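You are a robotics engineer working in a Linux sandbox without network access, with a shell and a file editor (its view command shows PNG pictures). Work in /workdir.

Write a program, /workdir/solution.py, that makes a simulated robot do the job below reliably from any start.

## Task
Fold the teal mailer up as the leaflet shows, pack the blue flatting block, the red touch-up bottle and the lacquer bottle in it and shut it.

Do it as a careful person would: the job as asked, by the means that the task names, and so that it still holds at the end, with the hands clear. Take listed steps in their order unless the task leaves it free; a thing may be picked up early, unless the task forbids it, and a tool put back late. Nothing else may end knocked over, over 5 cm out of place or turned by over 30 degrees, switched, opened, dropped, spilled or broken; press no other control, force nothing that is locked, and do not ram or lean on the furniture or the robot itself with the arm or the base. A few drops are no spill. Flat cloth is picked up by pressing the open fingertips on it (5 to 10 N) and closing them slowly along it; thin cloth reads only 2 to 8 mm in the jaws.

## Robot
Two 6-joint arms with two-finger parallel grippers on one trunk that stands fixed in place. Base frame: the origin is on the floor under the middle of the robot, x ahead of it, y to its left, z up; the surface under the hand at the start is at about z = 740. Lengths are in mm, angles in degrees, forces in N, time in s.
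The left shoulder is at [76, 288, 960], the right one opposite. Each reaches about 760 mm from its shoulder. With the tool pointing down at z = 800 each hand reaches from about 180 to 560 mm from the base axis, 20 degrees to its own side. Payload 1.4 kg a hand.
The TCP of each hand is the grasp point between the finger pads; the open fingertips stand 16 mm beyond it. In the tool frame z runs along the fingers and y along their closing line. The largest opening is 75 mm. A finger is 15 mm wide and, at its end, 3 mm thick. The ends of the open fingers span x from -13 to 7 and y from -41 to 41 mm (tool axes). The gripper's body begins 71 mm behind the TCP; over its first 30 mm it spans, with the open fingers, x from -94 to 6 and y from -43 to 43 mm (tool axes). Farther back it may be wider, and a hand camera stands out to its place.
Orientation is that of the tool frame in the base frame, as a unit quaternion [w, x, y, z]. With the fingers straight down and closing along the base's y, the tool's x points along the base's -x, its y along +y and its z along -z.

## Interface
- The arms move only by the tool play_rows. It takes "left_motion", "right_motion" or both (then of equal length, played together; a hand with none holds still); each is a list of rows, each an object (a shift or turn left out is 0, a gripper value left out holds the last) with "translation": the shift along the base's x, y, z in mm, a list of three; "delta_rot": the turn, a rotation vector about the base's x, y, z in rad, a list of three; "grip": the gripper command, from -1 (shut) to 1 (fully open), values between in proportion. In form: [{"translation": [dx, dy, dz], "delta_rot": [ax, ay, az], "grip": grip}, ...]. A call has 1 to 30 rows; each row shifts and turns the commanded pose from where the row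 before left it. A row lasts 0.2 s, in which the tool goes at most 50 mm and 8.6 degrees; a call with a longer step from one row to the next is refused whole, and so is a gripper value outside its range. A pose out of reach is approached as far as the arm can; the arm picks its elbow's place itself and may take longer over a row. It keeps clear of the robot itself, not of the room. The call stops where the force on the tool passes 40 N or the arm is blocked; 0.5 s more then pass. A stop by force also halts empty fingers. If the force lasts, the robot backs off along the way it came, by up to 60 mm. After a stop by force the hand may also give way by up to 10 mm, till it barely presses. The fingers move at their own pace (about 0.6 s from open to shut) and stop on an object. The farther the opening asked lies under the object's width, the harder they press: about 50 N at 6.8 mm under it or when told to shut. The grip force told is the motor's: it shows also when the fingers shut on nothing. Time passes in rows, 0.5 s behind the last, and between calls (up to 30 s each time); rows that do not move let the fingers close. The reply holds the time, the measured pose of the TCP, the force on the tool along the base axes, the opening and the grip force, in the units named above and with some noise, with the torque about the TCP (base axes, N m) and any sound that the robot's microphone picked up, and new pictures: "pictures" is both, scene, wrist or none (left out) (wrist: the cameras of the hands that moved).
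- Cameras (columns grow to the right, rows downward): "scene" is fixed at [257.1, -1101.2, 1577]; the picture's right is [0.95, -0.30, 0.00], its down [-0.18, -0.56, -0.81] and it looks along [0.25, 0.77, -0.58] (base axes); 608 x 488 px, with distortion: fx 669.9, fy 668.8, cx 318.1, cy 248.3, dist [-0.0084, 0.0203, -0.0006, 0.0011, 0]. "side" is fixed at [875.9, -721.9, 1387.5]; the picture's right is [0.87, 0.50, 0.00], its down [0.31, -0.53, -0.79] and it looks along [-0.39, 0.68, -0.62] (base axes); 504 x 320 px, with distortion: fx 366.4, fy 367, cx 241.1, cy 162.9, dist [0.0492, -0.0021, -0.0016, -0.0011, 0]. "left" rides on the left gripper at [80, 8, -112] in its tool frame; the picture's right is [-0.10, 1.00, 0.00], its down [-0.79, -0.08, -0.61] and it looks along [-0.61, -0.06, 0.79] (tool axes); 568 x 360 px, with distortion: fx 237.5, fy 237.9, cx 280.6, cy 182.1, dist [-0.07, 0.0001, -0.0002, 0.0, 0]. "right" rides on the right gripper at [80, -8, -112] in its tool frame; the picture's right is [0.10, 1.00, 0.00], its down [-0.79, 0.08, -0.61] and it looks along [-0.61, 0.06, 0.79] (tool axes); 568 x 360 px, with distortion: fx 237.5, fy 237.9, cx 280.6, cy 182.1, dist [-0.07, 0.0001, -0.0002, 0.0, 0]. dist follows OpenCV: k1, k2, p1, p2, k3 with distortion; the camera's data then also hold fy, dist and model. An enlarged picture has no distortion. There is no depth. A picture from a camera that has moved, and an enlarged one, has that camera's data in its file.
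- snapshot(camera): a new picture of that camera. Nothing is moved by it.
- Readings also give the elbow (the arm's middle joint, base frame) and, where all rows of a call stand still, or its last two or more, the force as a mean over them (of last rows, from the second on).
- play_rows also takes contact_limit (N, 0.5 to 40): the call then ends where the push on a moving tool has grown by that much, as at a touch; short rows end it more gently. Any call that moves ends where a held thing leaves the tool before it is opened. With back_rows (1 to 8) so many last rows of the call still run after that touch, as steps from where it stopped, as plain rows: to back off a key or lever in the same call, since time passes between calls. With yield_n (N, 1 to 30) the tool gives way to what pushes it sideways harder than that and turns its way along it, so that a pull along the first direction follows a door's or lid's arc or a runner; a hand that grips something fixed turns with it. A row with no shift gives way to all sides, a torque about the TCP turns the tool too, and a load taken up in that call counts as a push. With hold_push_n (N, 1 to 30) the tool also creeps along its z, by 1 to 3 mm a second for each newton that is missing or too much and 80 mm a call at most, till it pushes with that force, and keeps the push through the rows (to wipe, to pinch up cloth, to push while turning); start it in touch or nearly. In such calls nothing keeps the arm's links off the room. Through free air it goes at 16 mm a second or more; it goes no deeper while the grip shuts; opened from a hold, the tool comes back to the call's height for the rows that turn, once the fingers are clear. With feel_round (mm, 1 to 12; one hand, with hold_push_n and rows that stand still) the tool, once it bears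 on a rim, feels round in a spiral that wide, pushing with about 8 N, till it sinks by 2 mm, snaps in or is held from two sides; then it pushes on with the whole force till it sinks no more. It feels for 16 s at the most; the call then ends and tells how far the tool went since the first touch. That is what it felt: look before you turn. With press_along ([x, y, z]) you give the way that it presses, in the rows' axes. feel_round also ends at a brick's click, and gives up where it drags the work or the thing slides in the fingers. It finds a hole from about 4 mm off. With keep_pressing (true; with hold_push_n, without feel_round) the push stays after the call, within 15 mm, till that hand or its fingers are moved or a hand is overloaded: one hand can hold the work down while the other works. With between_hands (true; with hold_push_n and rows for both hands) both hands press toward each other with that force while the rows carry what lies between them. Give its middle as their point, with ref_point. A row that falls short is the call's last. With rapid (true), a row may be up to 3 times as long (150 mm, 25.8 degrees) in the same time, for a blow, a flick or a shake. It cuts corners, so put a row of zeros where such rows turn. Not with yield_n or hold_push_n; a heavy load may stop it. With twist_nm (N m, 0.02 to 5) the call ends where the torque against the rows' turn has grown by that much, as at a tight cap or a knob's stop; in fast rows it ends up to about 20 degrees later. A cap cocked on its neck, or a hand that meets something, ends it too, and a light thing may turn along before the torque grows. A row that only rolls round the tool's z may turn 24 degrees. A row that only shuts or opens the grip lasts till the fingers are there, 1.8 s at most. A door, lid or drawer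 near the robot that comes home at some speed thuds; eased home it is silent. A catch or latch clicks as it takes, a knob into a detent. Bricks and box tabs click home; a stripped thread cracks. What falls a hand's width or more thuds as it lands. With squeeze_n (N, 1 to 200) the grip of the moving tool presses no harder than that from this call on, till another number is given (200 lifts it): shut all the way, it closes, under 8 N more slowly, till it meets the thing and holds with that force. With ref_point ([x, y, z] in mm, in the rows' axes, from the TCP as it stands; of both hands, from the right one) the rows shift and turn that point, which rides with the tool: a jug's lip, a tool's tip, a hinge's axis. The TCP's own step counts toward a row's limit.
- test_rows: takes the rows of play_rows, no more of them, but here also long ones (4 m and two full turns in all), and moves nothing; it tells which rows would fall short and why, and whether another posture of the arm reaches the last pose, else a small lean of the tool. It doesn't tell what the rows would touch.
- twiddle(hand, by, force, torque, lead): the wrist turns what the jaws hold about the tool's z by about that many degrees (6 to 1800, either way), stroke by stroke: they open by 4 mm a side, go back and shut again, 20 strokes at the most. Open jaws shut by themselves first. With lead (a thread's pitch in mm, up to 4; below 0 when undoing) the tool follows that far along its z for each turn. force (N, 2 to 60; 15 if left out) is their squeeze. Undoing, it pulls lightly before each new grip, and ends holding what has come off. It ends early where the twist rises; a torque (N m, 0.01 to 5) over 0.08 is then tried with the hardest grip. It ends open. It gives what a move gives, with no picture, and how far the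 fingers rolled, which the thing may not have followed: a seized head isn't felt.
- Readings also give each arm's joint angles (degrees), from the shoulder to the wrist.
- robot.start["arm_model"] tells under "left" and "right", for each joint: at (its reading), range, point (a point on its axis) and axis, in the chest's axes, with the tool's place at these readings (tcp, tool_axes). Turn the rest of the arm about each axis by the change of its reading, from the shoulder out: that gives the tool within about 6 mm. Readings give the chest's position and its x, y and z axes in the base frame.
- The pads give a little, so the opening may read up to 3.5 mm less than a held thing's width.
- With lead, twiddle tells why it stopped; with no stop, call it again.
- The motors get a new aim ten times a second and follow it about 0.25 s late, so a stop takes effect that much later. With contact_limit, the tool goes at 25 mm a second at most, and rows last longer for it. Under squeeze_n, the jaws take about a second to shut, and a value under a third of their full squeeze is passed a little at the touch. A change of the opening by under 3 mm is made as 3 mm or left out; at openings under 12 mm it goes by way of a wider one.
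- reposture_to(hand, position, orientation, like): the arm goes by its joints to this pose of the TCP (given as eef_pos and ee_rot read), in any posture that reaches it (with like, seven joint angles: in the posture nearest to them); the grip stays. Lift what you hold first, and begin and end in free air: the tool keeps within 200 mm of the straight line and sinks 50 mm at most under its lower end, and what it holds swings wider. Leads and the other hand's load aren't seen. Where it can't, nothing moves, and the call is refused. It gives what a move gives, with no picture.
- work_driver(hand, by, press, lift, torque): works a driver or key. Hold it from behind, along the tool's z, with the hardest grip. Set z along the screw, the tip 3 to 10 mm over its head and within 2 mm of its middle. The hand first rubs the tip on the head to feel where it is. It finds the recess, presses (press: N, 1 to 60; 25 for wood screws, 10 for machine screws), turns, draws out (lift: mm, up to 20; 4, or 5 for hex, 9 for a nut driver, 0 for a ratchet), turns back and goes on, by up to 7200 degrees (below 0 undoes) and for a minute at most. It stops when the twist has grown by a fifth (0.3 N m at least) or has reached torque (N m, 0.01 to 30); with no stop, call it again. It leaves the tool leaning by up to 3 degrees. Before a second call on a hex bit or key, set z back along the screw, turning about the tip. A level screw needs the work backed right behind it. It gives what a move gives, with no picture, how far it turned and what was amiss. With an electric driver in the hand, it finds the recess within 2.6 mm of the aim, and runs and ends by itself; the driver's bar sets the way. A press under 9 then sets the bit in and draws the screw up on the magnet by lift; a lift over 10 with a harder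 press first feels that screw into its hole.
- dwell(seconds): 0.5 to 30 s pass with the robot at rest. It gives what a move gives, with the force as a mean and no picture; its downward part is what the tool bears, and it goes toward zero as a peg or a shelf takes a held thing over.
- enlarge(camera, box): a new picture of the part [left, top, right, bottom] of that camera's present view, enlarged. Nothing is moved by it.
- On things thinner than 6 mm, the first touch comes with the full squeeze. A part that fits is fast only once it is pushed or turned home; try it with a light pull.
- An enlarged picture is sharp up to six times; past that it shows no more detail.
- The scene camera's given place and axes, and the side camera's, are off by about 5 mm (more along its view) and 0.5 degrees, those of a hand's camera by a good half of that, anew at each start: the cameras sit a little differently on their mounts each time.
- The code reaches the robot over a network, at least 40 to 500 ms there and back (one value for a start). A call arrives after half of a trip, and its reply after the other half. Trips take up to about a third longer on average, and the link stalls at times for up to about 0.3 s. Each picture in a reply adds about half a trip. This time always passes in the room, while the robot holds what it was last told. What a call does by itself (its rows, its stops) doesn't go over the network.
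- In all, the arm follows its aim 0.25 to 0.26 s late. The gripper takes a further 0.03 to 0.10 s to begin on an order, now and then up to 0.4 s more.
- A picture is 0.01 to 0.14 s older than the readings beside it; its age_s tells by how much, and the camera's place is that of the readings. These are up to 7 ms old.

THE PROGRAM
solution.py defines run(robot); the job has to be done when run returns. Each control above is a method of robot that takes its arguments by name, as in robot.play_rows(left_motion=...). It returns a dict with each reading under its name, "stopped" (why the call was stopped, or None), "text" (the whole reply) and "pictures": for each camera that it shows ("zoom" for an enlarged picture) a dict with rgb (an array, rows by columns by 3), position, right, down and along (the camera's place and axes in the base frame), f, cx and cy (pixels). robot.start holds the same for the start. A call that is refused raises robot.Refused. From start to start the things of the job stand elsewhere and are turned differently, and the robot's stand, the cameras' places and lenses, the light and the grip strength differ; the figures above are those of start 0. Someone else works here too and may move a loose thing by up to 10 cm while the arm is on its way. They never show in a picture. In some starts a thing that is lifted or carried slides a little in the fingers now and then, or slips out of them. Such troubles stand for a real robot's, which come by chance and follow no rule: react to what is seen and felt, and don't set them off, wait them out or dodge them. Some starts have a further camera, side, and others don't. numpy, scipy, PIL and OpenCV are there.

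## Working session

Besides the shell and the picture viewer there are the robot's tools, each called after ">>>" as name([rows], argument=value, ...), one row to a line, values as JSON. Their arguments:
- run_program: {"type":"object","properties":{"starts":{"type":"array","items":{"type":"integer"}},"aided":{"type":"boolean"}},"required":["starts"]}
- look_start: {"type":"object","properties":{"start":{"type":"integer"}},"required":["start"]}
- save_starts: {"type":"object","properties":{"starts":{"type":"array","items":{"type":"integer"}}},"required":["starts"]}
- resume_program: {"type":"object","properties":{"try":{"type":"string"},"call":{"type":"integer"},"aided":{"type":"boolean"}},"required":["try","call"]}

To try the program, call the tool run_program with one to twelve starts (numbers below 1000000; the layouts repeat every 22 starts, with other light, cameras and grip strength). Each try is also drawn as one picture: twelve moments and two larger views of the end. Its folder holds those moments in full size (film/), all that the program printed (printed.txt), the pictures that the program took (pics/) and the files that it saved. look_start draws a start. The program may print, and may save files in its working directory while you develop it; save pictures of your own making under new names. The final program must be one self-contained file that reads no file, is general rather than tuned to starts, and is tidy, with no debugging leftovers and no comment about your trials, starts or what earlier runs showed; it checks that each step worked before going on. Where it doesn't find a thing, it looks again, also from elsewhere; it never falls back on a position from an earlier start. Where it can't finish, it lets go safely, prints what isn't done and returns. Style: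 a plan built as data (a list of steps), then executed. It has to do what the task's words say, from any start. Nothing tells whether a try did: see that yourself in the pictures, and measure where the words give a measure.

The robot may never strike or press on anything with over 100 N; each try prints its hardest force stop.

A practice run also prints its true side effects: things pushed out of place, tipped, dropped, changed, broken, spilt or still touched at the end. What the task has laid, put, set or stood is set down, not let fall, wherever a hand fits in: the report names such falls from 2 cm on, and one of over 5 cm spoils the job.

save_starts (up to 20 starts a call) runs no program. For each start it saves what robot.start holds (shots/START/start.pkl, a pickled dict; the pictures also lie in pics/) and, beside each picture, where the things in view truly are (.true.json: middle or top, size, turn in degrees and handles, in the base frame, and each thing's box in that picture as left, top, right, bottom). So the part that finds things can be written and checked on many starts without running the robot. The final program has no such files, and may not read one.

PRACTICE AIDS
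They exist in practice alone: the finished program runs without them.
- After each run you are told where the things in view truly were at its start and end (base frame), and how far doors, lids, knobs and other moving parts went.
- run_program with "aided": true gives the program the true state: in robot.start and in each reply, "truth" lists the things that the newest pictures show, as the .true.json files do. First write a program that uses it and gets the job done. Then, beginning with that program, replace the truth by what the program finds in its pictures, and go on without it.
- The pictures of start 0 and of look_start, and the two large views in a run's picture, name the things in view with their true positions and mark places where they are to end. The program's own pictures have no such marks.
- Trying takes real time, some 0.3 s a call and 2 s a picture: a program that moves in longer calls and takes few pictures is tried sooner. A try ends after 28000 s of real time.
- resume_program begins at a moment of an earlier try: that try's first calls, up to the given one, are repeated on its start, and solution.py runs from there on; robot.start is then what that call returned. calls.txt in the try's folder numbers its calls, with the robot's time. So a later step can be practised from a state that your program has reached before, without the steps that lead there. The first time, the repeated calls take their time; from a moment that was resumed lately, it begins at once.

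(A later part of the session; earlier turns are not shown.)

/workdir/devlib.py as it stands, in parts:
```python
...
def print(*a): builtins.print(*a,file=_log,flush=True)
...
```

```bash
cd /workdir && ls && cat devlib.py && cat e.py && cat dry.py
```

```text
devlib.py
dry.py
e.py
kin.py
mont.py
pics
runs
shots
solution.py
start0
tmp
vis.py
import numpy as np, cv2, json
from scipy.spatial.transform import Rotation as Rot
np.set_printoptions(precision=1,suppress=True,linewidth=200)
DOWN=np.diag([-1.,1,-1])
def rot(v): return Rot.from_rotvec(v).as_matrix()
def rz(a): return rot([0,0,np.radians(a)])
def ry(a): return rot([0,np.radians(a),0])
def rx(a): return rot([np.radians(a),0,0])
def quatR(q): return Rot.from_quat([q[1],q[2],q[3],q[0]]).as_matrix()
def tool(yaw=0,tilt=0,roll=0):
    return rz(yaw)@ry(-tilt)@DOWN@rz(-roll)
class Bot:
    def __init__(s,robot):
        s.r=robot; s.last=robot.start; s.cmd={}; s.truth={}
        s.note(robot.start)
        for h in('left','right'): s.sync(h)
    def note(s,r):
        if 'left_eef_pos' in r: s.last=r
        for l in r.get('text','').split('\n'):
            if l and not l.startswith(('time','left_','right_','chest','left joints allow','right joints allow','taken')) and 'times; it has' not in l: print('  #',l[:400])
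        for t in r.get('truth') or []:
            if isinstance(t,dict): s.truth[t['name']]=t
    def pose(s,h): return np.array(s.last[h+'_eef_pos']),quatR(s.last[h+'_ee_rot'])
    def sync(s,h): s.cmd[h]=s.pose(h)
    def force(s,h): return np.array(s.last[h+'_force'])
    def play(s,paths,verbose=False,**kw):
        n=max(len(p) for p in paths.values())
        for i0 in range(0,n,30):
            a={}
            for h,path in paths.items():
                p,R=s.cmd[h]; rows=[]
                for i in range(i0,min(n,i0+30)):
                    w=path[min(i,len(path)-1)]
                    row={'translation':(w[0]-p).tolist(),'delta_rot':Rot.from_matrix(w[1]@R.T).as_rotvec().tolist()}
                    if len(w)>2 and w[2] is not None: row['grip']=float(w[2])
                    rows.append(row); p,R=np.array(w[0],float),w[1]
                s.cmd[h]=(p,R); a[h+'_motion']=rows
            k=dict(kw)
            if i0+30<n: k.pop('pictures',None)
            r=s.r.play_rows(**a,**k); s.note(r)
            import pickle; pickle.dump(({h:s.cmd[h] for h in s.cmd},{k:v for k,v in r.items() if k!='pictures'}),_rec); _rec.flush()
            if verbose: print(r['text'])
            if r['stopped'] or 'out of reach' in r['text']:
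                for h in paths: s.sync(h)
                break
        return r
    def line(s,h,p=None,R=None,grip=None,step=40,astep=7,start=None):
        p0,R0=start or s.cmd[h]
        p=p0 if p is None else np.array(p,float); R=R0 if R is None else R
        rv=Rot.from_matrix(R@R0.T).as_rotvec()
        n=int(max(1,np.ceil(np.linalg.norm(p-p0)/step),np.ceil(np.degrees(np.linalg.norm(rv))/astep)))
        return [(p0+(p-p0)*t,rot(rv*t)@R0,grip) for t in np.arange(1,n+1)/n]
    def go(s,h,p=None,R=None,grip=None,step=40,astep=7,**kw):
        return s.play({h:s.line(h,p,R,grip,step,astep)},**kw)
    def show(s,h,tag=''):
        p,R=s.pose(h); c,Rc=s.cmd[h]
        print(tag,h,'t',s.last['time'],'p',p,'err',p-c,'rot',np.degrees(Rot.from_matrix(R@Rc.T).as_rotvec()),'F',s.force(h),'gap',s.last[h+'_finger_gap'])
    def angles(s,tag=''):
        print(tag,{n[12:]:t['now'] for n,t in s.truth.items() if 'now' in t and abs(t['now'])>1}, [s.truth['teal mailer'][k] for k in('centre','yaw','tilt')])
    def zoom(s,cam,P,size):
        c=s.r.start['pictures'][cam] if cam in s.r.start.get('pictures',{}) else s.cams[cam]
        d=np.array(P)-c['position']; z=d@c['along']; x=c['cx']+c['f']*(d@c['right'])/z; y=c['cy']+c['f']*(d@c['down'])/z
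        H,W=c['rgb'].shape[:2]; w=min(size*c['f']/z/2,W/2); hh=w*H/W
        x=np.clip(x,w,W-w); y=np.clip(y,hh,H-hh)
        r=s.r.enlarge(camera=cam,box=[int(x-w),int(y-hh),int(x+w),int(y+hh)]); s.note(r); return r
def frame(b):
    m=b.truth['teal mailer']; c=np.array(m['centre'],float); c[2]=740; Rm=rz(m['yaw'])
    return (lambda u,v,w=0: c+Rm@np.array([u,v,w],float)), m['yaw']
TIP=np.array([0,0,16.])
def tcp(P,R,off=TIP): return np.array(P,float)-R@off
import builtins
_log=open('log.txt','w'); _rec=open('rec.pkl','wb')
def print(*a): builtins.print(*a,file=_log,flush=True)
def hold(b,h,P,R,d=12):
    b.go(h,tcp(P+[0,0,10],R),R); b.go(h,tcp(P+[0,0,-d],R),R,step=5); b.show(h,'hold')

import os
START=int(os.getcwd().split('start')[-1].split('_')[0])
def ang(b,n): return b.truth['teal mailer '+n]['now']
def G(gap): return gap/37.5-1
def run(robot):
    b=Bot(robot); M,yaw=frame(b)
    R0=rz(yaw)@DOWN; U=20
    def pose(gap,a,v,w):
        R=rz(yaw)@rx(-a)@DOWN; return (tcp(M(U,v,w),R,np.array([0,gap/2+1.5,16])),R)
    b.play({'right':b.line('right',*pose(75,-2,-44,25),1),'left':b.line('left',[350,200,900],tool(-45,20),-1)})
    b.go('right',pictures='wrist'); b.show('right')
    b.go('right',*pose(75,-2,-44,-14),step=5,pictures='wrist'); b.show('right')
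    b.go('right',grip=G(60),pictures='wrist'); b.show('right'); b.angles(); print(b.last['right_grip_force'])
    b.go('right',grip=-1,squeeze_n=5); b.show('right'); b.angles(); print(b.last['right_grip_force'])
    gap=b.last['right_finger_gap']; v=-44-(75-gap)/2
    for a in (10,20,30,45,60):
        b.go('right',*pose(gap,a,v,-14-a/4),astep=3); b.show('right',a); b.angles(); print(b.last['right_grip_force'])
        if a==30: b.zoom('scene',M(0,-60,30),300)
    b.go('right',grip=1); b.go('right',b.cmd['right'][0]+[0,30,80]); b.angles('free')
    if ang(b,'front wall')<10: return
    M,yaw=frame(b)
    RR=rz(yaw)@rx(35)@DOWN; RL=tool(-50,30)
    b.go('right',tcp(M(50,-150,110),RR),RR,G(0))
    b.go('left',tcp(M(-80,30,40),RL),RL); hold(b,'left',M(-80,30,0),RL,20)
    def P(a,r=50): t=np.radians(a); return (tcp(M(60,-49-r*np.cos(t)-4*np.sin(t),r*np.sin(t)),RR),RR)
    def arc(a0,a1): b.play({'right':[P(a) for a in np.linspace(a0,a1,int(abs(a1-a0)/8)+2)]})
    b.go('right',*P(5,85)); b.go('right',*P(8)); a=8
    for top in (60,80,100,120,140):
        arc(a,top); b.show('right',top); print('   held',ang(b,'front wall'))
        a=max(10,top-60); arc(top,a); b.angles('   free')
    b.note(robot.snapshot(camera='side'))
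    for i in range(3):
        b.note(robot.dwell(seconds=3)); b.angles()

import pickle, sys, numpy as np, os, json
from kin import *
from scipy.spatial.transform import Rotation as Rot
class Dry:
    def __init__(s,n):
        s.start=pickle.load(open(f'/workdir/shots/{n}/start.pkl','rb'))
        s.start['truth']=[t for c in('scene','left','right','side') for t in json.load(open(f'/workdir/shots/{n}/pics/000_{c}.true.json'))['things']]
        s.c={h:Chain(s.start['arm_model'][h]) for h in('left','right')}; s.q={h:s.c[h].q0 for h in s.c}; s.P={h:s.c[h].fk(s.q[h]) for h in s.c}; s.n=0
    def rep(s):
        r=dict(s.start); r['text']=''
        for h in s.c:
            r[h+'_eef_pos']=s.P[h][0]; q=Rot.from_matrix(s.P[h][1]).as_quat(); r[h+'_ee_rot']=[q[3],*q[:3]]
        return r
    def play_rows(s,**k):
        s.n+=1
        for h in s.c:
            for i,w in enumerate(k.get(h+'_motion',[])):
                p,R=s.P[h]; s.P[h]=(p+w.get('translation',0),rot(w.get('delta_rot',[0,0,0]))@R)
                s.q[h],e=s.c[h].ik(*s.P[h],s.q[h])
                if e>1: print('call',s.n,h,'row',i,'short',round(e),np.round(s.P[h][0]),np.round(np.degrees(s.q[h])))
        return s.rep()
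    def __getattr__(s,n): return lambda **k: s.rep()
os.makedirs(f'/workdir/tmp/dry_start{sys.argv[1]}',exist_ok=True); src=open('/workdir/solution.py').read(); os.chdir(f'/workdir/tmp/dry_start{sys.argv[1]}')
g={}; exec(src,g); g['run'](Dry(int(sys.argv[1])))
```

```bash
cd /workdir && cat kin.py vis.py mont.py && ls runs shots/0 shots/0/pics start0/pics
```

```text
import numpy as np
from scipy.spatial.transform import Rotation as Rot
def rot(v): return Rot.from_rotvec(v).as_matrix()
def axrot(a, t):
    x,y,z=a; c,s=np.cos(t),np.sin(t); C=1-c
    return np.array([[c+x*x*C,x*y*C-z*s,x*z*C+y*s],[y*x*C+z*s,c+y*y*C,y*z*C-x*s],[z*x*C-y*s,z*y*C+x*s,c+z*z*C]])
class Chain:
    def __init__(s, m, chest=(0,0,960)):
        k=[0,1,3,4,5,6]
        s.q0=np.radians(np.array(m['at'])[k]); s.rng=np.radians(np.array(m['range'])[k])
        s.pt=np.array(m['point'])[k]+chest; a=np.array(m['axis'])[k]; s.ax=a/np.linalg.norm(a,axis=1)[:,None]
        s.tcp=np.array(m['tcp'])+chest; s.R0=Rot.from_matrix(np.array(m['tool_axes']).T).as_matrix()
    def fk(s,q,full=False):
        R=np.eye(3); t=np.zeros(3); P=[];A=[]
        for i in range(6):
            P.append(R@s.pt[i]+t); A.append(R@s.ax[i])
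            Ri=axrot(s.ax[i],q[i]-s.q0[i]); t=R@(s.pt[i]-Ri@s.pt[i])+t; R=R@Ri
        p=R@s.tcp+t; Rt=R@s.R0
        return (p,Rt,np.array(P),np.array(A)) if full else (p,Rt)
    def ik(s,p,R,q=None,n=60):
        q=s.q0.copy() if q is None else q.copy()
        for _ in range(n):
            pc,Rc,P,A=s.fk(q,True)
            e=np.r_[p-pc,200*Rot.from_matrix(R@Rc.T).as_rotvec()]
            if np.linalg.norm(e)<0.05: break
            J=np.vstack([np.cross(A,pc-P).T,200*A.T])
            dq=J.T@np.linalg.solve(J@J.T+25*np.eye(6),e)
            m=np.abs(dq).max()
            if m>0.4: dq*=0.4/m
            q=np.clip(q+dq,s.rng[:,0],s.rng[:,1])
        return q,np.linalg.norm(e)
    def margin(s,q): return np.degrees(np.minimum(q-s.rng[:,0],s.rng[:,1]-q))
import numpy as np, cv2
def project(c,P):
    d=np.asarray(P,float)-c['position']; z=d@c['along']; zs=np.maximum(z,1e-3)
    x=(d@c['right'])/zs; y=(d@c['down'])/zs
    k=c.get('dist'); r2=x*x+y*y; ok=(z>10)&(r2<3.2)
    if k is not None:
        f=1+k[0]*r2+k[1]*r2*r2+k[4]*r2**3
        x,y=x*f+2*k[2]*x*y+k[3]*(r2+2*x*x), y*f+k[2]*(r2+2*y*y)+2*k[3]*x*y
    return np.stack([np.where(ok,c['cx']+c['f']*x,-1e4),np.where(ok,c['cy']+c.get('fy',c['f'])*y,-1e4)],-1)
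def ortho(c,z=741,x0=100,x1=1000,y0=-700,y1=700,s=2.0):
    X,Y=np.meshgrid(np.arange(x1,x0,-s),np.arange(y1,y0,-s),indexing='ij')
    uv=project(c,np.stack([X,Y,np.full_like(X,z)],-1)).astype(np.float32)
    return cv2.remap(c['rgb'],uv[...,0],uv[...,1],cv2.INTER_LINEAR)
import sys, glob, cv2, numpy as np, os
# mont.py out cols width files...
out=sys.argv[1]; cols=int(sys.argv[2]); w=int(sys.argv[3]); fs=sys.argv[4:]
ims=[]
for f in fs:
    im=cv2.imread(f); im=cv2.resize(im,(w,int(im.shape[0]*w/im.shape[1])),interpolation=cv2.INTER_AREA if w<im.shape[1] else cv2.INTER_CUBIC)
    cv2.putText(im,os.path.basename(f)[:-4],(3,14),0,0.5,(0,255,255),1); ims.append(im)
while len(ims)%cols: ims.append(np.zeros_like(ims[-1]))
rows=[]
for i in range(0,len(ims),cols):
    h=max(m.shape[0] for m in ims[i:i+cols]); rows.append(np.hstack([np.pad(m,((0,h-m.shape[0]),(0,0),(0,0))) for m in ims[i:i+cols]]))
cv2.imwrite(out,np.vstack(rows))
runs:
002_start0
003_start8
004_start3
005_start14
005_start3
005_start9
006_start31
006_start53
006_start9
007_start9
008_start3
009_start3
010_start3
011_start3
012_start14
013_start14
014_start14

shots/0:
pics
start.pkl

shots/0/pics:
000_left.json
000_left.png
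000_left.true.json
000_right.json
000_right.png
000_right.true.json
000_scene.json
000_scene.png
000_scene.true.json
000_side.json
000_side.png
000_side.true.json

start0/pics:
000_left.json
000_left.png
000_right.json
000_right.png
000_scene.json
000_scene.png
000_side.json
000_side.png
```

View /workdir/start0/pics/000_scene.png

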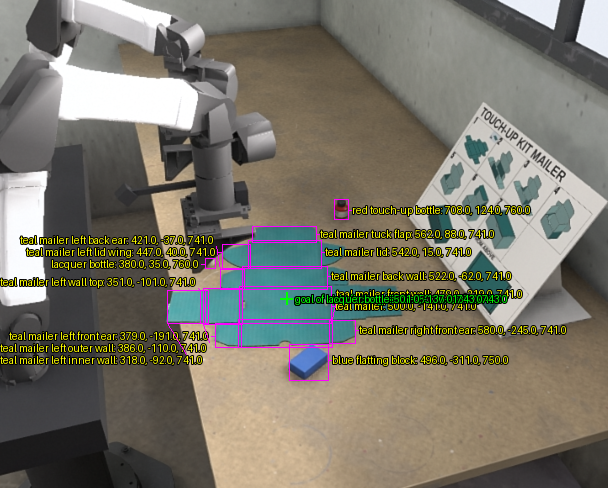

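```bash
cd /workdir && ls pics tmp runs/014_start14 && python3 -c "
import json
for n in range(20):
    T={}
    for c in('scene','left','right','side'):
        try:
            for t in json.load(open(f'shots/{n}/pics/000_{c}.true.json'))['things']: T[t['name']]=t
        except Exception as e: pass
    m=T['teal mailer']
    print(n,[round(x) for x in m['centre'][:2]],round(m['yaw']),{k:[round(x) for x in v['centre'][:2]] for k,v in T.items() if not k.startswith('teal') and 'centre' in v})
"
```

```text
pics:

runs/014_start14:
calls.txt
film
film.png
log.txt
pics
printed.txt
solution.py

tmp:
all1.png
all2.png
dry_start0
dry_start14
l
leaf.png
leaf.py
m.png
0 [500, -141] -15 {'blue flatting block': [496, -311], 'red touch-up bottle': [708, 124], 'lacquer bottle': [380, 35]}
1 [477, 5] -141 {'blue flatting block': [521, -408], 'red touch-up bottle': [383, 147], 'lacquer bottle': [496, 266]}
2 [503, -72] -144 {'blue flatting block': [398, -443], 'red touch-up bottle': [426, 88], 'lacquer bottle': [363, 53]}
3 [435, 15] -77 {'blue flatting block': [364, -287], 'red touch-up bottle': [362, 437], 'lacquer bottle': [283, 208]}
4 [510, -59] 12 {'blue flatting block': [335, -209], 'red touch-up bottle': [433, 292], 'lacquer bottle': [573, 200]}
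5 [481, 27] -48 {'blue flatting block': [435, -362], 'red touch-up bottle': [398, 280], 'lacquer bottle': [496, 310]}
6 [400, -65] -51 {'blue flatting block': [511, -466], 'red touch-up bottle': [486, 235], 'lacquer bottle': [357, 182]}
7 [404, -195] -90 {'blue flatting block': [529, -388], 'red touch-up bottle': [616, 90], 'lacquer bottle': [436, 181]}
8 [442, 18] 162 {'blue flatting block': [456, -307], 'red touch-up bottle': [403, 218], 'lacquer bottle': [560, 326]}
9 [473, -108] -73 {'blue flatting block': [366, -353], 'red touch-up bottle': [492, 197], 'lacquer bottle': [525, 266]}
10 [424, -76] 27 {'blue flatting block': [459, -359], 'red touch-up bottle': [298, 211], 'lacquer bottle': [546, 157]}
11 [458, -76] 92 {'blue flatting block': [619, -299], 'red touch-up bottle': [406, 179], 'lacquer bottle': [324, 155]}
12 [462, -78] 50 {'blue flatting block': [377, -349], 'red touch-up bottle': [548, 189], 'lacquer bottle': [368, 246]}
13 [490, -190] 18 {'blue flatting block': [388, -441], 'red touch-up bottle': [367, 334], 'lacquer bottle': [287, 248]}
14 [458, 70] -79 {'blue flatting block': [618, -130], 'red touch-up bottle': [536, 385], 'lacquer bottle': [636, 336]}
15 [504, -31] 166 {'blue flatting block': [511, -377], 'red touch-up bottle': [560, 169], 'lacquer bottle': [433, 256]}
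16 [428, 37] -67 {'blue flatting block': [381, -232], 'red touch-up bottle': [603, 256], 'lacquer bottle': [284, 166]}
17 [546, 104] 108 {'blue flatting block': [310, -202], 'red touch-up bottle': [277, 453], 'lacquer bottle': [477, 384]}
18 [379, -161] 139 {'blue flatting block': [389, -446], 'red touch-up bottle': [518, 69], 'lacquer bottle': [452, 140]}
19 [364, -44] -94 {'blue flatting block': [562, -224], 'red touch-up bottle': [395, 326], 'lacquer bottle': [241, 212]}
```

View /workdir/tmp/leaf.png

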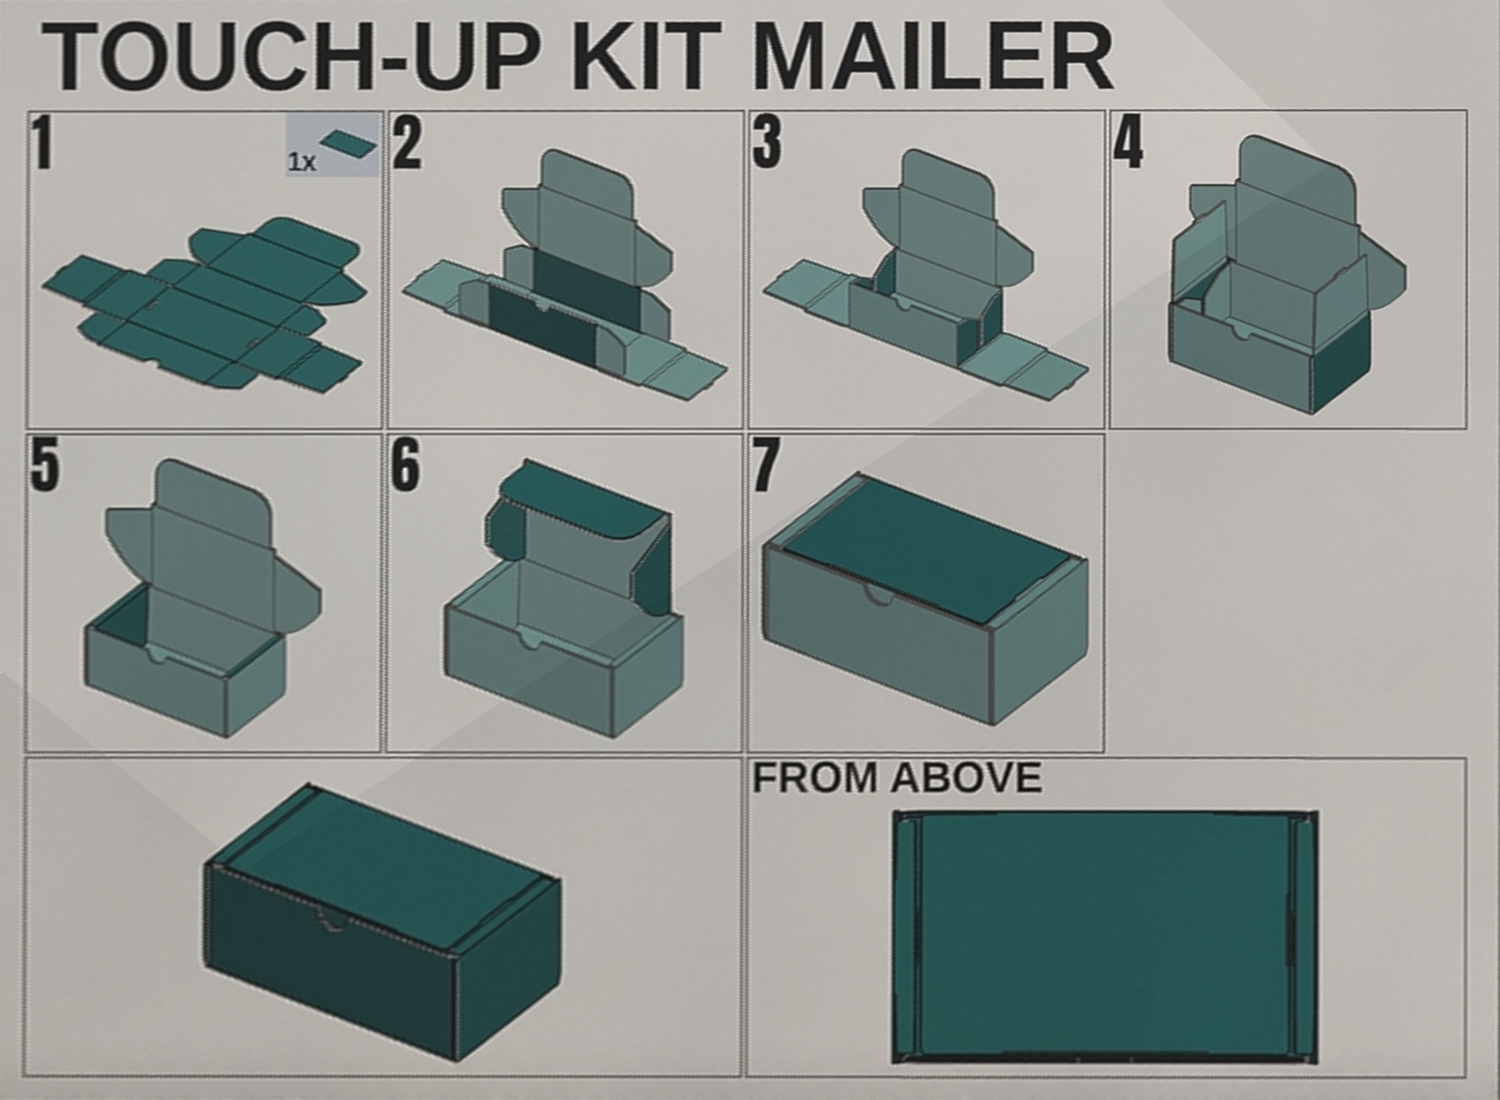

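```bash
cd /workdir && python3 -c "
import json
T={}
for c in('scene','left','right','side'):
    for t in json.load(open(f'shots/0/pics/000_{c}.true.json'))['things']: T[t['name']]=t
for k,v in T.items(): print(json.dumps(v)[:600])
"; cat runs/014_start14/log.txt | tail -30
```

```text
{"name": "teal mailer", "centre": [500.0, -141.0, 741.0], "size": [171.0, 98.0, 3.0], "yaw": -15.0, "tilt": 0, "foot_top_z": [740.0, 743.0], "box": [192, 172, 266, 224]}
{"name": "blue flatting block", "centre": [496.0, -311.0, 750.0], "size": [60.0, 38.0, 20.0], "yaw": -150.0, "tilt": 0, "foot_top_z": [740.0, 760.0], "box": [172, 229, 201, 247]}
{"name": "teal mailer inside", "top": [501.0, -137.0, 743.0], "size": [127.0, 71.0], "yaw": -15.0}
{"name": "red touch-up bottle", "centre": [708.0, 124.0, 760.0], "size": [32.0, 32.0, 40.0], "yaw": 0.0, "tilt": 0, "foot_top_z": [740.0, 780.0], "box": [333, 153, 347, 169]}
{"name": "lacquer bottle", "centre": [380.0, 35.0, 760.0], "size": [32.0, 32.0, 40.0], "yaw": -9.0, "tilt": 0, "foot_top_z": [740.0, 780.0], "box": [220, 136, 230, 151]}
{"name": "teal mailer left front ear", "centre": [379.0, -191.0, 741.0], "handles": [[365.0, -184.0, 741.0]], "moves": "turns", "axis": [0.26, 0.97, 0.0], "pivot": [400.0, -199.0, 741.0], "now": -0.0, "shut_open": [90.0, 0.0], "box": [168, 183, 192, 202]}
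{"name": "teal mailer left wall top", "centre": [351.0, -101.0, 741.0], "moves": "turns", "axis": [0.26, 0.97, 0.0], "pivot": [355.0, -102.0, 741.0], "now": -0.0, "shut_open": [90.0, 0.0], "box": [177, 161, 204, 177]}
{"name": "teal mailer left outer wall", "centre": [386.0, -110.0, 741.0], "moves": "turns", "axis": [0.26, 0.97, 0.0], "pivot": [418.0, -119.0, 741.0], "now": -0.0, "shut_open": [90.0, 0.0], "box": [177, 162, 220, 189]}
{"name": "teal mailer left inner wall", "centre": [318.0, -92.0, 741.0], "handles": [[294.0, -86.0, 741.0]], "moves": "turns", "axis": [0.26, 0.97, 0.0], "pivot": [348.0, -100.0, 741.0], "now": -0.0, "shut_open": [90.0, 0.0], "box": [164, 152, 202, 176]}
{"name": "teal mailer left lid wing", "centre": [447.0, 40.0, 741.0], "handles": [[426.0, 55.0, 741.0]], "moves": "turns", "axis": [0.26, 0.97, 0.0], "pivot": [470.0, 33.0, 741.0], "now": 0.0, "shut_open": [90.0, 0.0], "box": [235, 146, 260, 164]}
{"name": "teal mailer front wall", "centre": [479.0, -219.0, 741.0], "moves": "turns", "axis": [-0.97, 0.26, 0.0], "pivot": [488.0, -188.0, 741.0], "now": 0.0, "shut_open": [90.0, 0.0], "box": [173, 190, 237, 239]}
{"name": "teal mailer left back ear", "centre": [421.0, -37.0, 741.0], "handles": [[405.0, -36.0, 741.0]], "moves": "turns", "axis": [0.26, 0.97, 0.0], "pivot": [442.0, -40.0, 741.0], "now": 0.0, "shut_open": [90.0, 0.0], "box": [212, 159, 237, 172]}
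{"name": "teal mailer lid", "centre": [542.0, 15.0, 741.0], "moves": "turns", "axis": [0.97, -0.26, 0.0], "pivot": [530.0, -31.0, 741.0], "now": -0.0, "shut_open": [90.0, 0.0], "box": [240, 151, 302, 189]}
{"name": "teal mailer tuck flap", "centre": [562.0, 88.0, 741.0], "handles": [[568.0, 109.0, 741.0]], "moves": "turns", "axis": [0.97, -0.26, 0.0], "pivot": [555.0, 60.0, 741.0], "now": -0.0, "shut_open": [90.0, 0.0], "box": [263, 145, 309, 172]}
{"name": "teal mailer back wall", "centre": [522.0, -62.0, 741.0], "moves": "turns", "axis": [0.97, -0.26, 0.0], "pivot": [513.0, -94.0, 741.0], "now": -0.0, "shut_open": [90.0, 0.0], "box": [221, 163, 282, 202]}
{"name": "teal mailer right front ear", "centre": [580.0, -245.0, 741.0], "handles": [[596.0, -246.0, 741.0]], "moves": "turns", "axis": [-0.26, -0.97, 0.0], "pivot": [559.0, -242.0, 741.0], "now": -0.0, "shut_open": [90.0, 0.0], "box": [217, 224, 248, 245]}
 left t 6.0 p [456.1  71.7 760.7] err [ 1.7 -0.4 10.2] rot [-0.2 -0.3  0.2] F [-0.9  0.1  4.6] gap 75.0
 left t 8.3 p [419.2  21.3 761.8] err [16.8 -0.8 11.3] rot [-0.8 -3.1  1. ] F [ 1.4 -0.4  1.3] gap 75.0
 {} [[439.0, 49.0, 742.0], -79.0, 0]
 left t 10.0 p [384.5 -10.3 762.1] err [15.1 -3.4 11.6] rot [-1.4 -2.7  0.8] F [-0.8  1.   0.7] gap 75.0
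 {} [[418.0, 33.0, 742.0], -80.0, 0]
 left t 11.1 p [373.3 -23.7 762.8] err [15.9 -3.8 12.3] rot [-1.6 -3.2  0.8] F [ 0.8 -0.4  0.6] gap 75.0
 {} [[410.0, 28.0, 742.0], -81.0, 0]
 left t 12.2 p [365.2 -31.6 761.4] err [11.8 -3.7 10.9] rot [-1.3 -2.4  0.7] F [-0.3  2.2  3.7] gap 75.0
 {'front wall': -2.3} [[406.0, 26.0, 742.0], -82.0, 1]
hold left t 18.1 p [394.7 100.5 759. ] err [ 1.2  0.4 16. ] rot [-0.  -0.2  0.1] F [-1.4  2.7  9.6] gap 60.0
  # right hand out of reach, approached as far as the arm can: row 2 (row 2: the arm would meet the robot's body; short by 29.0 mm and 0.0 degrees)
20 right t 24.8 p [318.3 -53.1 775.1] err [-2.6 -1.2 -6.5] rot [-0.3  1.1  0.4] F [-0.8 -0.2 -1.1] gap 38.1
   held -11.0
```

```bash
cd /workdir && sed -i 's/RL=tool(-50,30)/RL=tool(-40,30)/; s/M(-80,30,/M(70,30,/g; s/tcp(M(50,-150,110),RR)/tcp(M(-50,-150,110),RR)/; s/tcp(M(60,-49-r/tcp(M(-60,-49-r/; s/U=20/U=-30/; s/RR=rz(yaw)@rx(35)@DOWN/RR=rz(yaw)@rx(-15)@DOWN/' e.py && cat devlib.py e.py > solution.py && sed -i "s/if ang(b,'front wall')<10: return/if ang(b,'front wall')<10 and 'dry' not in os.getcwd(): return/" e.py && cat devlib.py e.py > solution.py && python3 dry.py 11 | awk 'NR%3==0' | head -30
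```

```text
call 2 right row 0 short 17 [ 542. -103.  780.] [ 26.  86.   9.  87.  89. -66.]
call 3 right row 2 short 16 [ 542. -103.  765.] [ 26.  88.   9.  85.  89. -66.]
call 3 right row 5 short 13 [ 542. -103.  750.] [ 26.  91.   5.  85.  89. -66.]
call 4 right row 0 short 12 [ 542. -103.  741.] [ 26.  93.   3.  86.  89. -66.]
call 6 right row 2 short 263 [ 540. -103.  745.] [ 28. 118.   2.  88.  93. -64.]
call 7 right row 1 short 272 [ 536. -103.  748.] [ 29. 118.   2.  88.  97. -63.]
call 8 right row 0 short 281 [ 533. -103.  750.] [ 30. 118.   2.  88. 101. -63.]
call 8 right row 3 short 289 [ 529. -103.  752.] [ 32. 118.   2.  88. 105. -63.]
call 9 right row 2 short 298 [ 524. -104.  753.] [ 33. 118.   2.  88. 109. -63.]
call 9 right row 5 short 307 [ 519. -104.  754.] [ 35. 118.   2.  88. 114. -64.]
call 10 right row 2 short 320 [ 513. -104.  753.] [ 37. 118.   2.  88. 119. -65.]
call 11 right row 0 short 331 [ 509. -104.  753.] [ 38. 118.   2.  88. 123. -68.]
call 12 right row 2 short 369 [509. -74. 833.] [ 42. 118.   2.  88. 125. -65.]Traceback (most recent call last):
  File "/workdir/dry.py", line 25, in <module>
    g={}; exec(src,g); g['run'](Dry(int(sys.argv[1])))
                       ~~~~~~~~^^^^^^^^^^^^^^^^^^^^^^^
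  File "<string>", line 96, in run
  File "<string>", line 79, in ang
KeyError: 'teal mailer front wall'
```

```bash
cd /workdir && sed -i "s/RL=tool(-40,30)/RL=tool(-60,30)/; s/def ang(b,n): return b.truth\['teal mailer '+n\]\['now'\]/def ang(b,n): return b.truth.get('teal mailer '+n,{}).get('now',-99)/; s/\[350,200,900\],tool(-45,20)/[330,60,900],tool(-45,20)/" e.py && cat devlib.py e.py > solution.py && python3 dry.py 18 | awk 'NR%3==0' | head -30
```

```text
Traceback (most recent call last):
  File "/workdir/dry.py", line 25, in <module>
    g={}; exec(src,g); g['run'](Dry(int(sys.argv[1])))
                       ~~~~~~~~^^^^^^^^^^^^^^^^^^^^^^^
  File "<string>", line 96, in run
  File "<string>", line 79, in ang
KeyError: 'teal mailer front wall'
```

```bash
cd /workdir && grep -n "def ang" e.py devlib.py; sed -i "s/^def ang(b,n): return b.truth\['teal mailer '+n\]\['now'\]/def ang(b,n): return b.truth.get('teal mailer '+n,{}).get('now',-99)/" devlib.py && cat devlib.py e.py > solution.py && python3 dry.py 18 | awk 'NR%3==0' | head -30
```

```text
devlib.py:58:    def angles(s,tag=''):
devlib.py:79:def ang(b,n): return b.truth['teal mailer '+n]['now']
call 27 right row 8 short 1 [ 440. -182.  800.] [  20.   25.  120.   22.   83. -118.]
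call 27 right row 11 short 6 [ 430. -194.  788.] [  18.   25.  124.   18.   82. -118.]
call 28 right row 2 short 3 [ 437. -186.  797.] [  19.   25.  121.   21.   83. -118.]
```

>>> run_program(starts=[18], aided=true)

```text
start 18: the program ran to its end; ended at 25 s after 13 calls; force stops 0; side effects: none; picture: runs/015_start18/film.png
truly, at the start (base frame, mm): teal mailer middle [379.0, -161.0, 741.0], turned 139.0 degrees; blue flatting block middle [389.0, -446.0, 750.0], turned 158.0 degrees; teal mailer inside top [376.0, -164.0, 743.0], turned 139.0 degrees; red touch-up bottle middle [518.0, 69.0, 760.0], turned -77.0 degrees; lacquer bottle middle [452.0, 140.0, 760.0], turned 104.0 degrees; teal mailer back wall middle [326.0, -223.0, 741.0], turned to -0.0 degrees (shut 90.0, open 0.0); teal mailer lid middle [274.0, -283.0, 741.0], turned to -0.0 degrees (shut 90.0, open 0.0); teal mailer left lid wing middle [349.0, -347.0, 741.0], turned to 0.0 degrees (shut 90.0, open 0.0); teal mailer left back ear middle [406.0, -289.0, 741.0], turned to 0.0 degrees (shut 90.0, open 0.0); teal mailer right lid wing middle [200.0, -219.0, 741.0], turned to 0.0 degrees (shut 90.0, open 0.0); teal mailer right back ear middle [248.0, -154.0, 741.0], turned to 0.0 degrees (shut 90.0, open 0.0); teal mailer tuck flap middle [224.0, -341.0, 741.0], turned to -0.0 degrees (shut 90.0, open 0.0); teal mailer left outer wall middle [469.0, -238.0, 741.0], turned to -0.0 degrees (shut 90.0, open 0.0); teal mailer right outer wall middle [289.0, -84.0, 741.0], turned to -0.0 degrees (shut 90.0, open 0.0); teal mailer left wall top middle [496.0, -261.0, 741.0], turned to -0.0 degrees (shut 90.0, open 0.0); teal mailer right wall top middle [262.0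, -60.0, 741.0], turned to -0.0 degrees (shut 90.0, open 0.0)
truly, at the end (base frame, mm): teal mailer middle [398.0, -152.0, 742.0], turned 140.0 degrees; blue flatting block middle [389.0, -446.0, 750.0], turned 158.0 degrees; teal mailer inside top [395.0, -155.0, 743.0], turned 140.0 degrees; red touch-up bottle middle [518.0, 69.0, 760.0], turned -77.0 degrees; lacquer bottle middle [452.0, 140.0, 760.0], turned 104.0 degrees; teal mailer front wall middle [450.0, -90.0, 742.0], turned to 0.2 degrees (shut 90.0, open 0.0); teal mailer left front ear middle [529.0, -157.0, 742.0], turned to 0.1 degrees (shut 90.0, open 0.0); teal mailer right front ear middle [370.0, -24.0, 742.0], turned to 0.1 degrees (shut 90.0, open 0.0); teal mailer left outer wall middle [489.0, -228.0, 742.0], turned to 0.0 degrees (shut 90.0, open 0.0); teal mailer back wall middle [346.0, -215.0, 742.0], turned to -0.0 degrees (shut 90.0, open 0.0); teal mailer right outer wall middle [307.0, -76.0, 742.0], turned to 0.0 degrees (shut 90.0, open 0.0); teal mailer left wall top middle [516.0, -251.0, 742.0], turned to -0.0 degrees (shut 90.0, open 0.0); teal mailer left back ear middle [426.0, -280.0, 742.0], turned to 0.0 degrees (shut 90.0, open 0.0); teal mailer right wall top middle [280.0, -53.0, 742.0], turned to 0.0 degrees (shut 90.0, open 0.0); teal mailer right back ear middle [267.0, -147.0, 742.0], turned to 0.1 degrees (shut 90.0, open 0.0); teal mailer right inner wall middle [253.0, -31.0, 742.0], turned to 0.0 degrees (shut 90.0, open 0.0)
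truly, parts that move: teal mailer back wall turns from 90 (shut) to 0 (open) degrees: -0 at the start, -0 to -0 on the way, -0 at the end; teal mailer lid turns from 90 (shut) to 0 (open) degrees: -0 at the start, -0 to -0 on the way, -0 at the end; teal mailer left lid wing turns from 90 (shut) to 0 (open) degrees: 0 at the start, 0 to 0 on the way, 0 at the end; teal mailer left back ear turns from 90 (shut) to 0 (open) degrees: 0 at the start, 0 to 0 on the way, 0 at the end; teal mailer right lid wing turns from 90 (shut) to 0 (open) degrees: 0 at the start, 0 to 0 on the way, 0 at the end; teal mailer right back ear turns from 90 (shut) to 0 (open) degrees: 0 at the start, 0 to 0.1 on the way, 0.1 at the end; teal mailer tuck flap turns from 90 (shut) to 0 (open) degrees: -0 at the start, -0 to -0 on the way, -0 at the end; teal mailer left outer wall turns from 90 (shut) to 0 (open) degrees: -0 at the start, -0 to 0.4 on the way, 0 at the end
```

```bash
cd /workdir && cat runs/015_start18/log.txt; ls runs/015_start18/pics; python3 mont.py tmp/m.png 2 700 runs/015_start18/pics/*right.png runs/015_start18/pics/*zoom*.png
```

```text
 right t 5.4 p [ 453.9 -118.4  780.5] err [-2.5 -0.8  0.9] rot [ 0.2  0.1 -0.3] F [-0.5 -0.7 -1.4] gap 75.0
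 right t 7.7 p [ 456.2 -115.9  757.2] err [-0.2  1.7 16.6] rot [ 0.4 -0.1 -0.2] F [-1.6  0.3  9.2] gap 75.0
 right t 8.7 p [ 458.4 -116.6  757.7] err [ 2.   1.  17.1] rot [-0.  -0.5 -0.4] F [-2.4 -1.1  8.3] gap 61.4
 {} [[378.0, -162.0, 742.0], 139.0, 0]
7.1
 right t 14.3 p [ 458.6 -116.6  757.8] err [ 2.2  1.  17.2] rot [ 0.  -0.6 -0.4] F [-0.8  0.   6.6] gap 61.1
 {} [[378.0, -162.0, 742.0], 139.0, 0]
5.8
10 right t 16.2 p [ 454.8 -121.   762.3] err [ 0.8 -0.5 17.5] rot [-1.1 -0.6 -0.3] F [-3.6 -0.1 13.6] gap 45.6
 {} [[382.0, -159.0, 742.0], 139.0, 0]
0.0
20 right t 17.6 p [ 457.6 -123.2  762.8] err [ 6.4  0.4 15.8] rot [-0.6 -1.8 -0.7] F [-1.2  0.2  5.1] gap 24.8
 {} [[393.0, -153.0, 742.0], 140.0, 0]
0.1
30 right t 19.1 p [ 454.6 -125.   756.7] err [6.6 2.3 8.3] rot [ 0.4 -1.9 -0.1] F [-0.4 -0.8  1.5] gap 0.0
 {} [[399.0, -149.0, 741.0], 140.0, 0]
38.7
45 right t 21.1 p [ 447.  -131.4  754.6] err [4.5 2.3 5.9] rot [ 0.  -1.2  0.1] F [0.2 0.2 0.9] gap 0.0
 {} [[398.0, -149.0, 742.0], 140.0, 0]
38.3
60 right t 22.7 p [ 439.4 -138.4  751.2] err [2.9 2.2 4.4] rot [-0.2 -1.2  0. ] F [0.4 0.8 0.7] gap 0.0
 {} [[396.0, -150.0, 742.0], 140.0, 0]
38.7
free {} [[398.0, -152.0, 742.0], 140.0, 0]
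000_left.json
000_left.png
000_right.json
000_right.png
000_scene.json
000_scene.png
000_side.json
000_side.png
002_right.json
002_right.png
004_right.json
004_right.png
005_right.json
005_right.png
011_zoom.json
011_zoom.png
```

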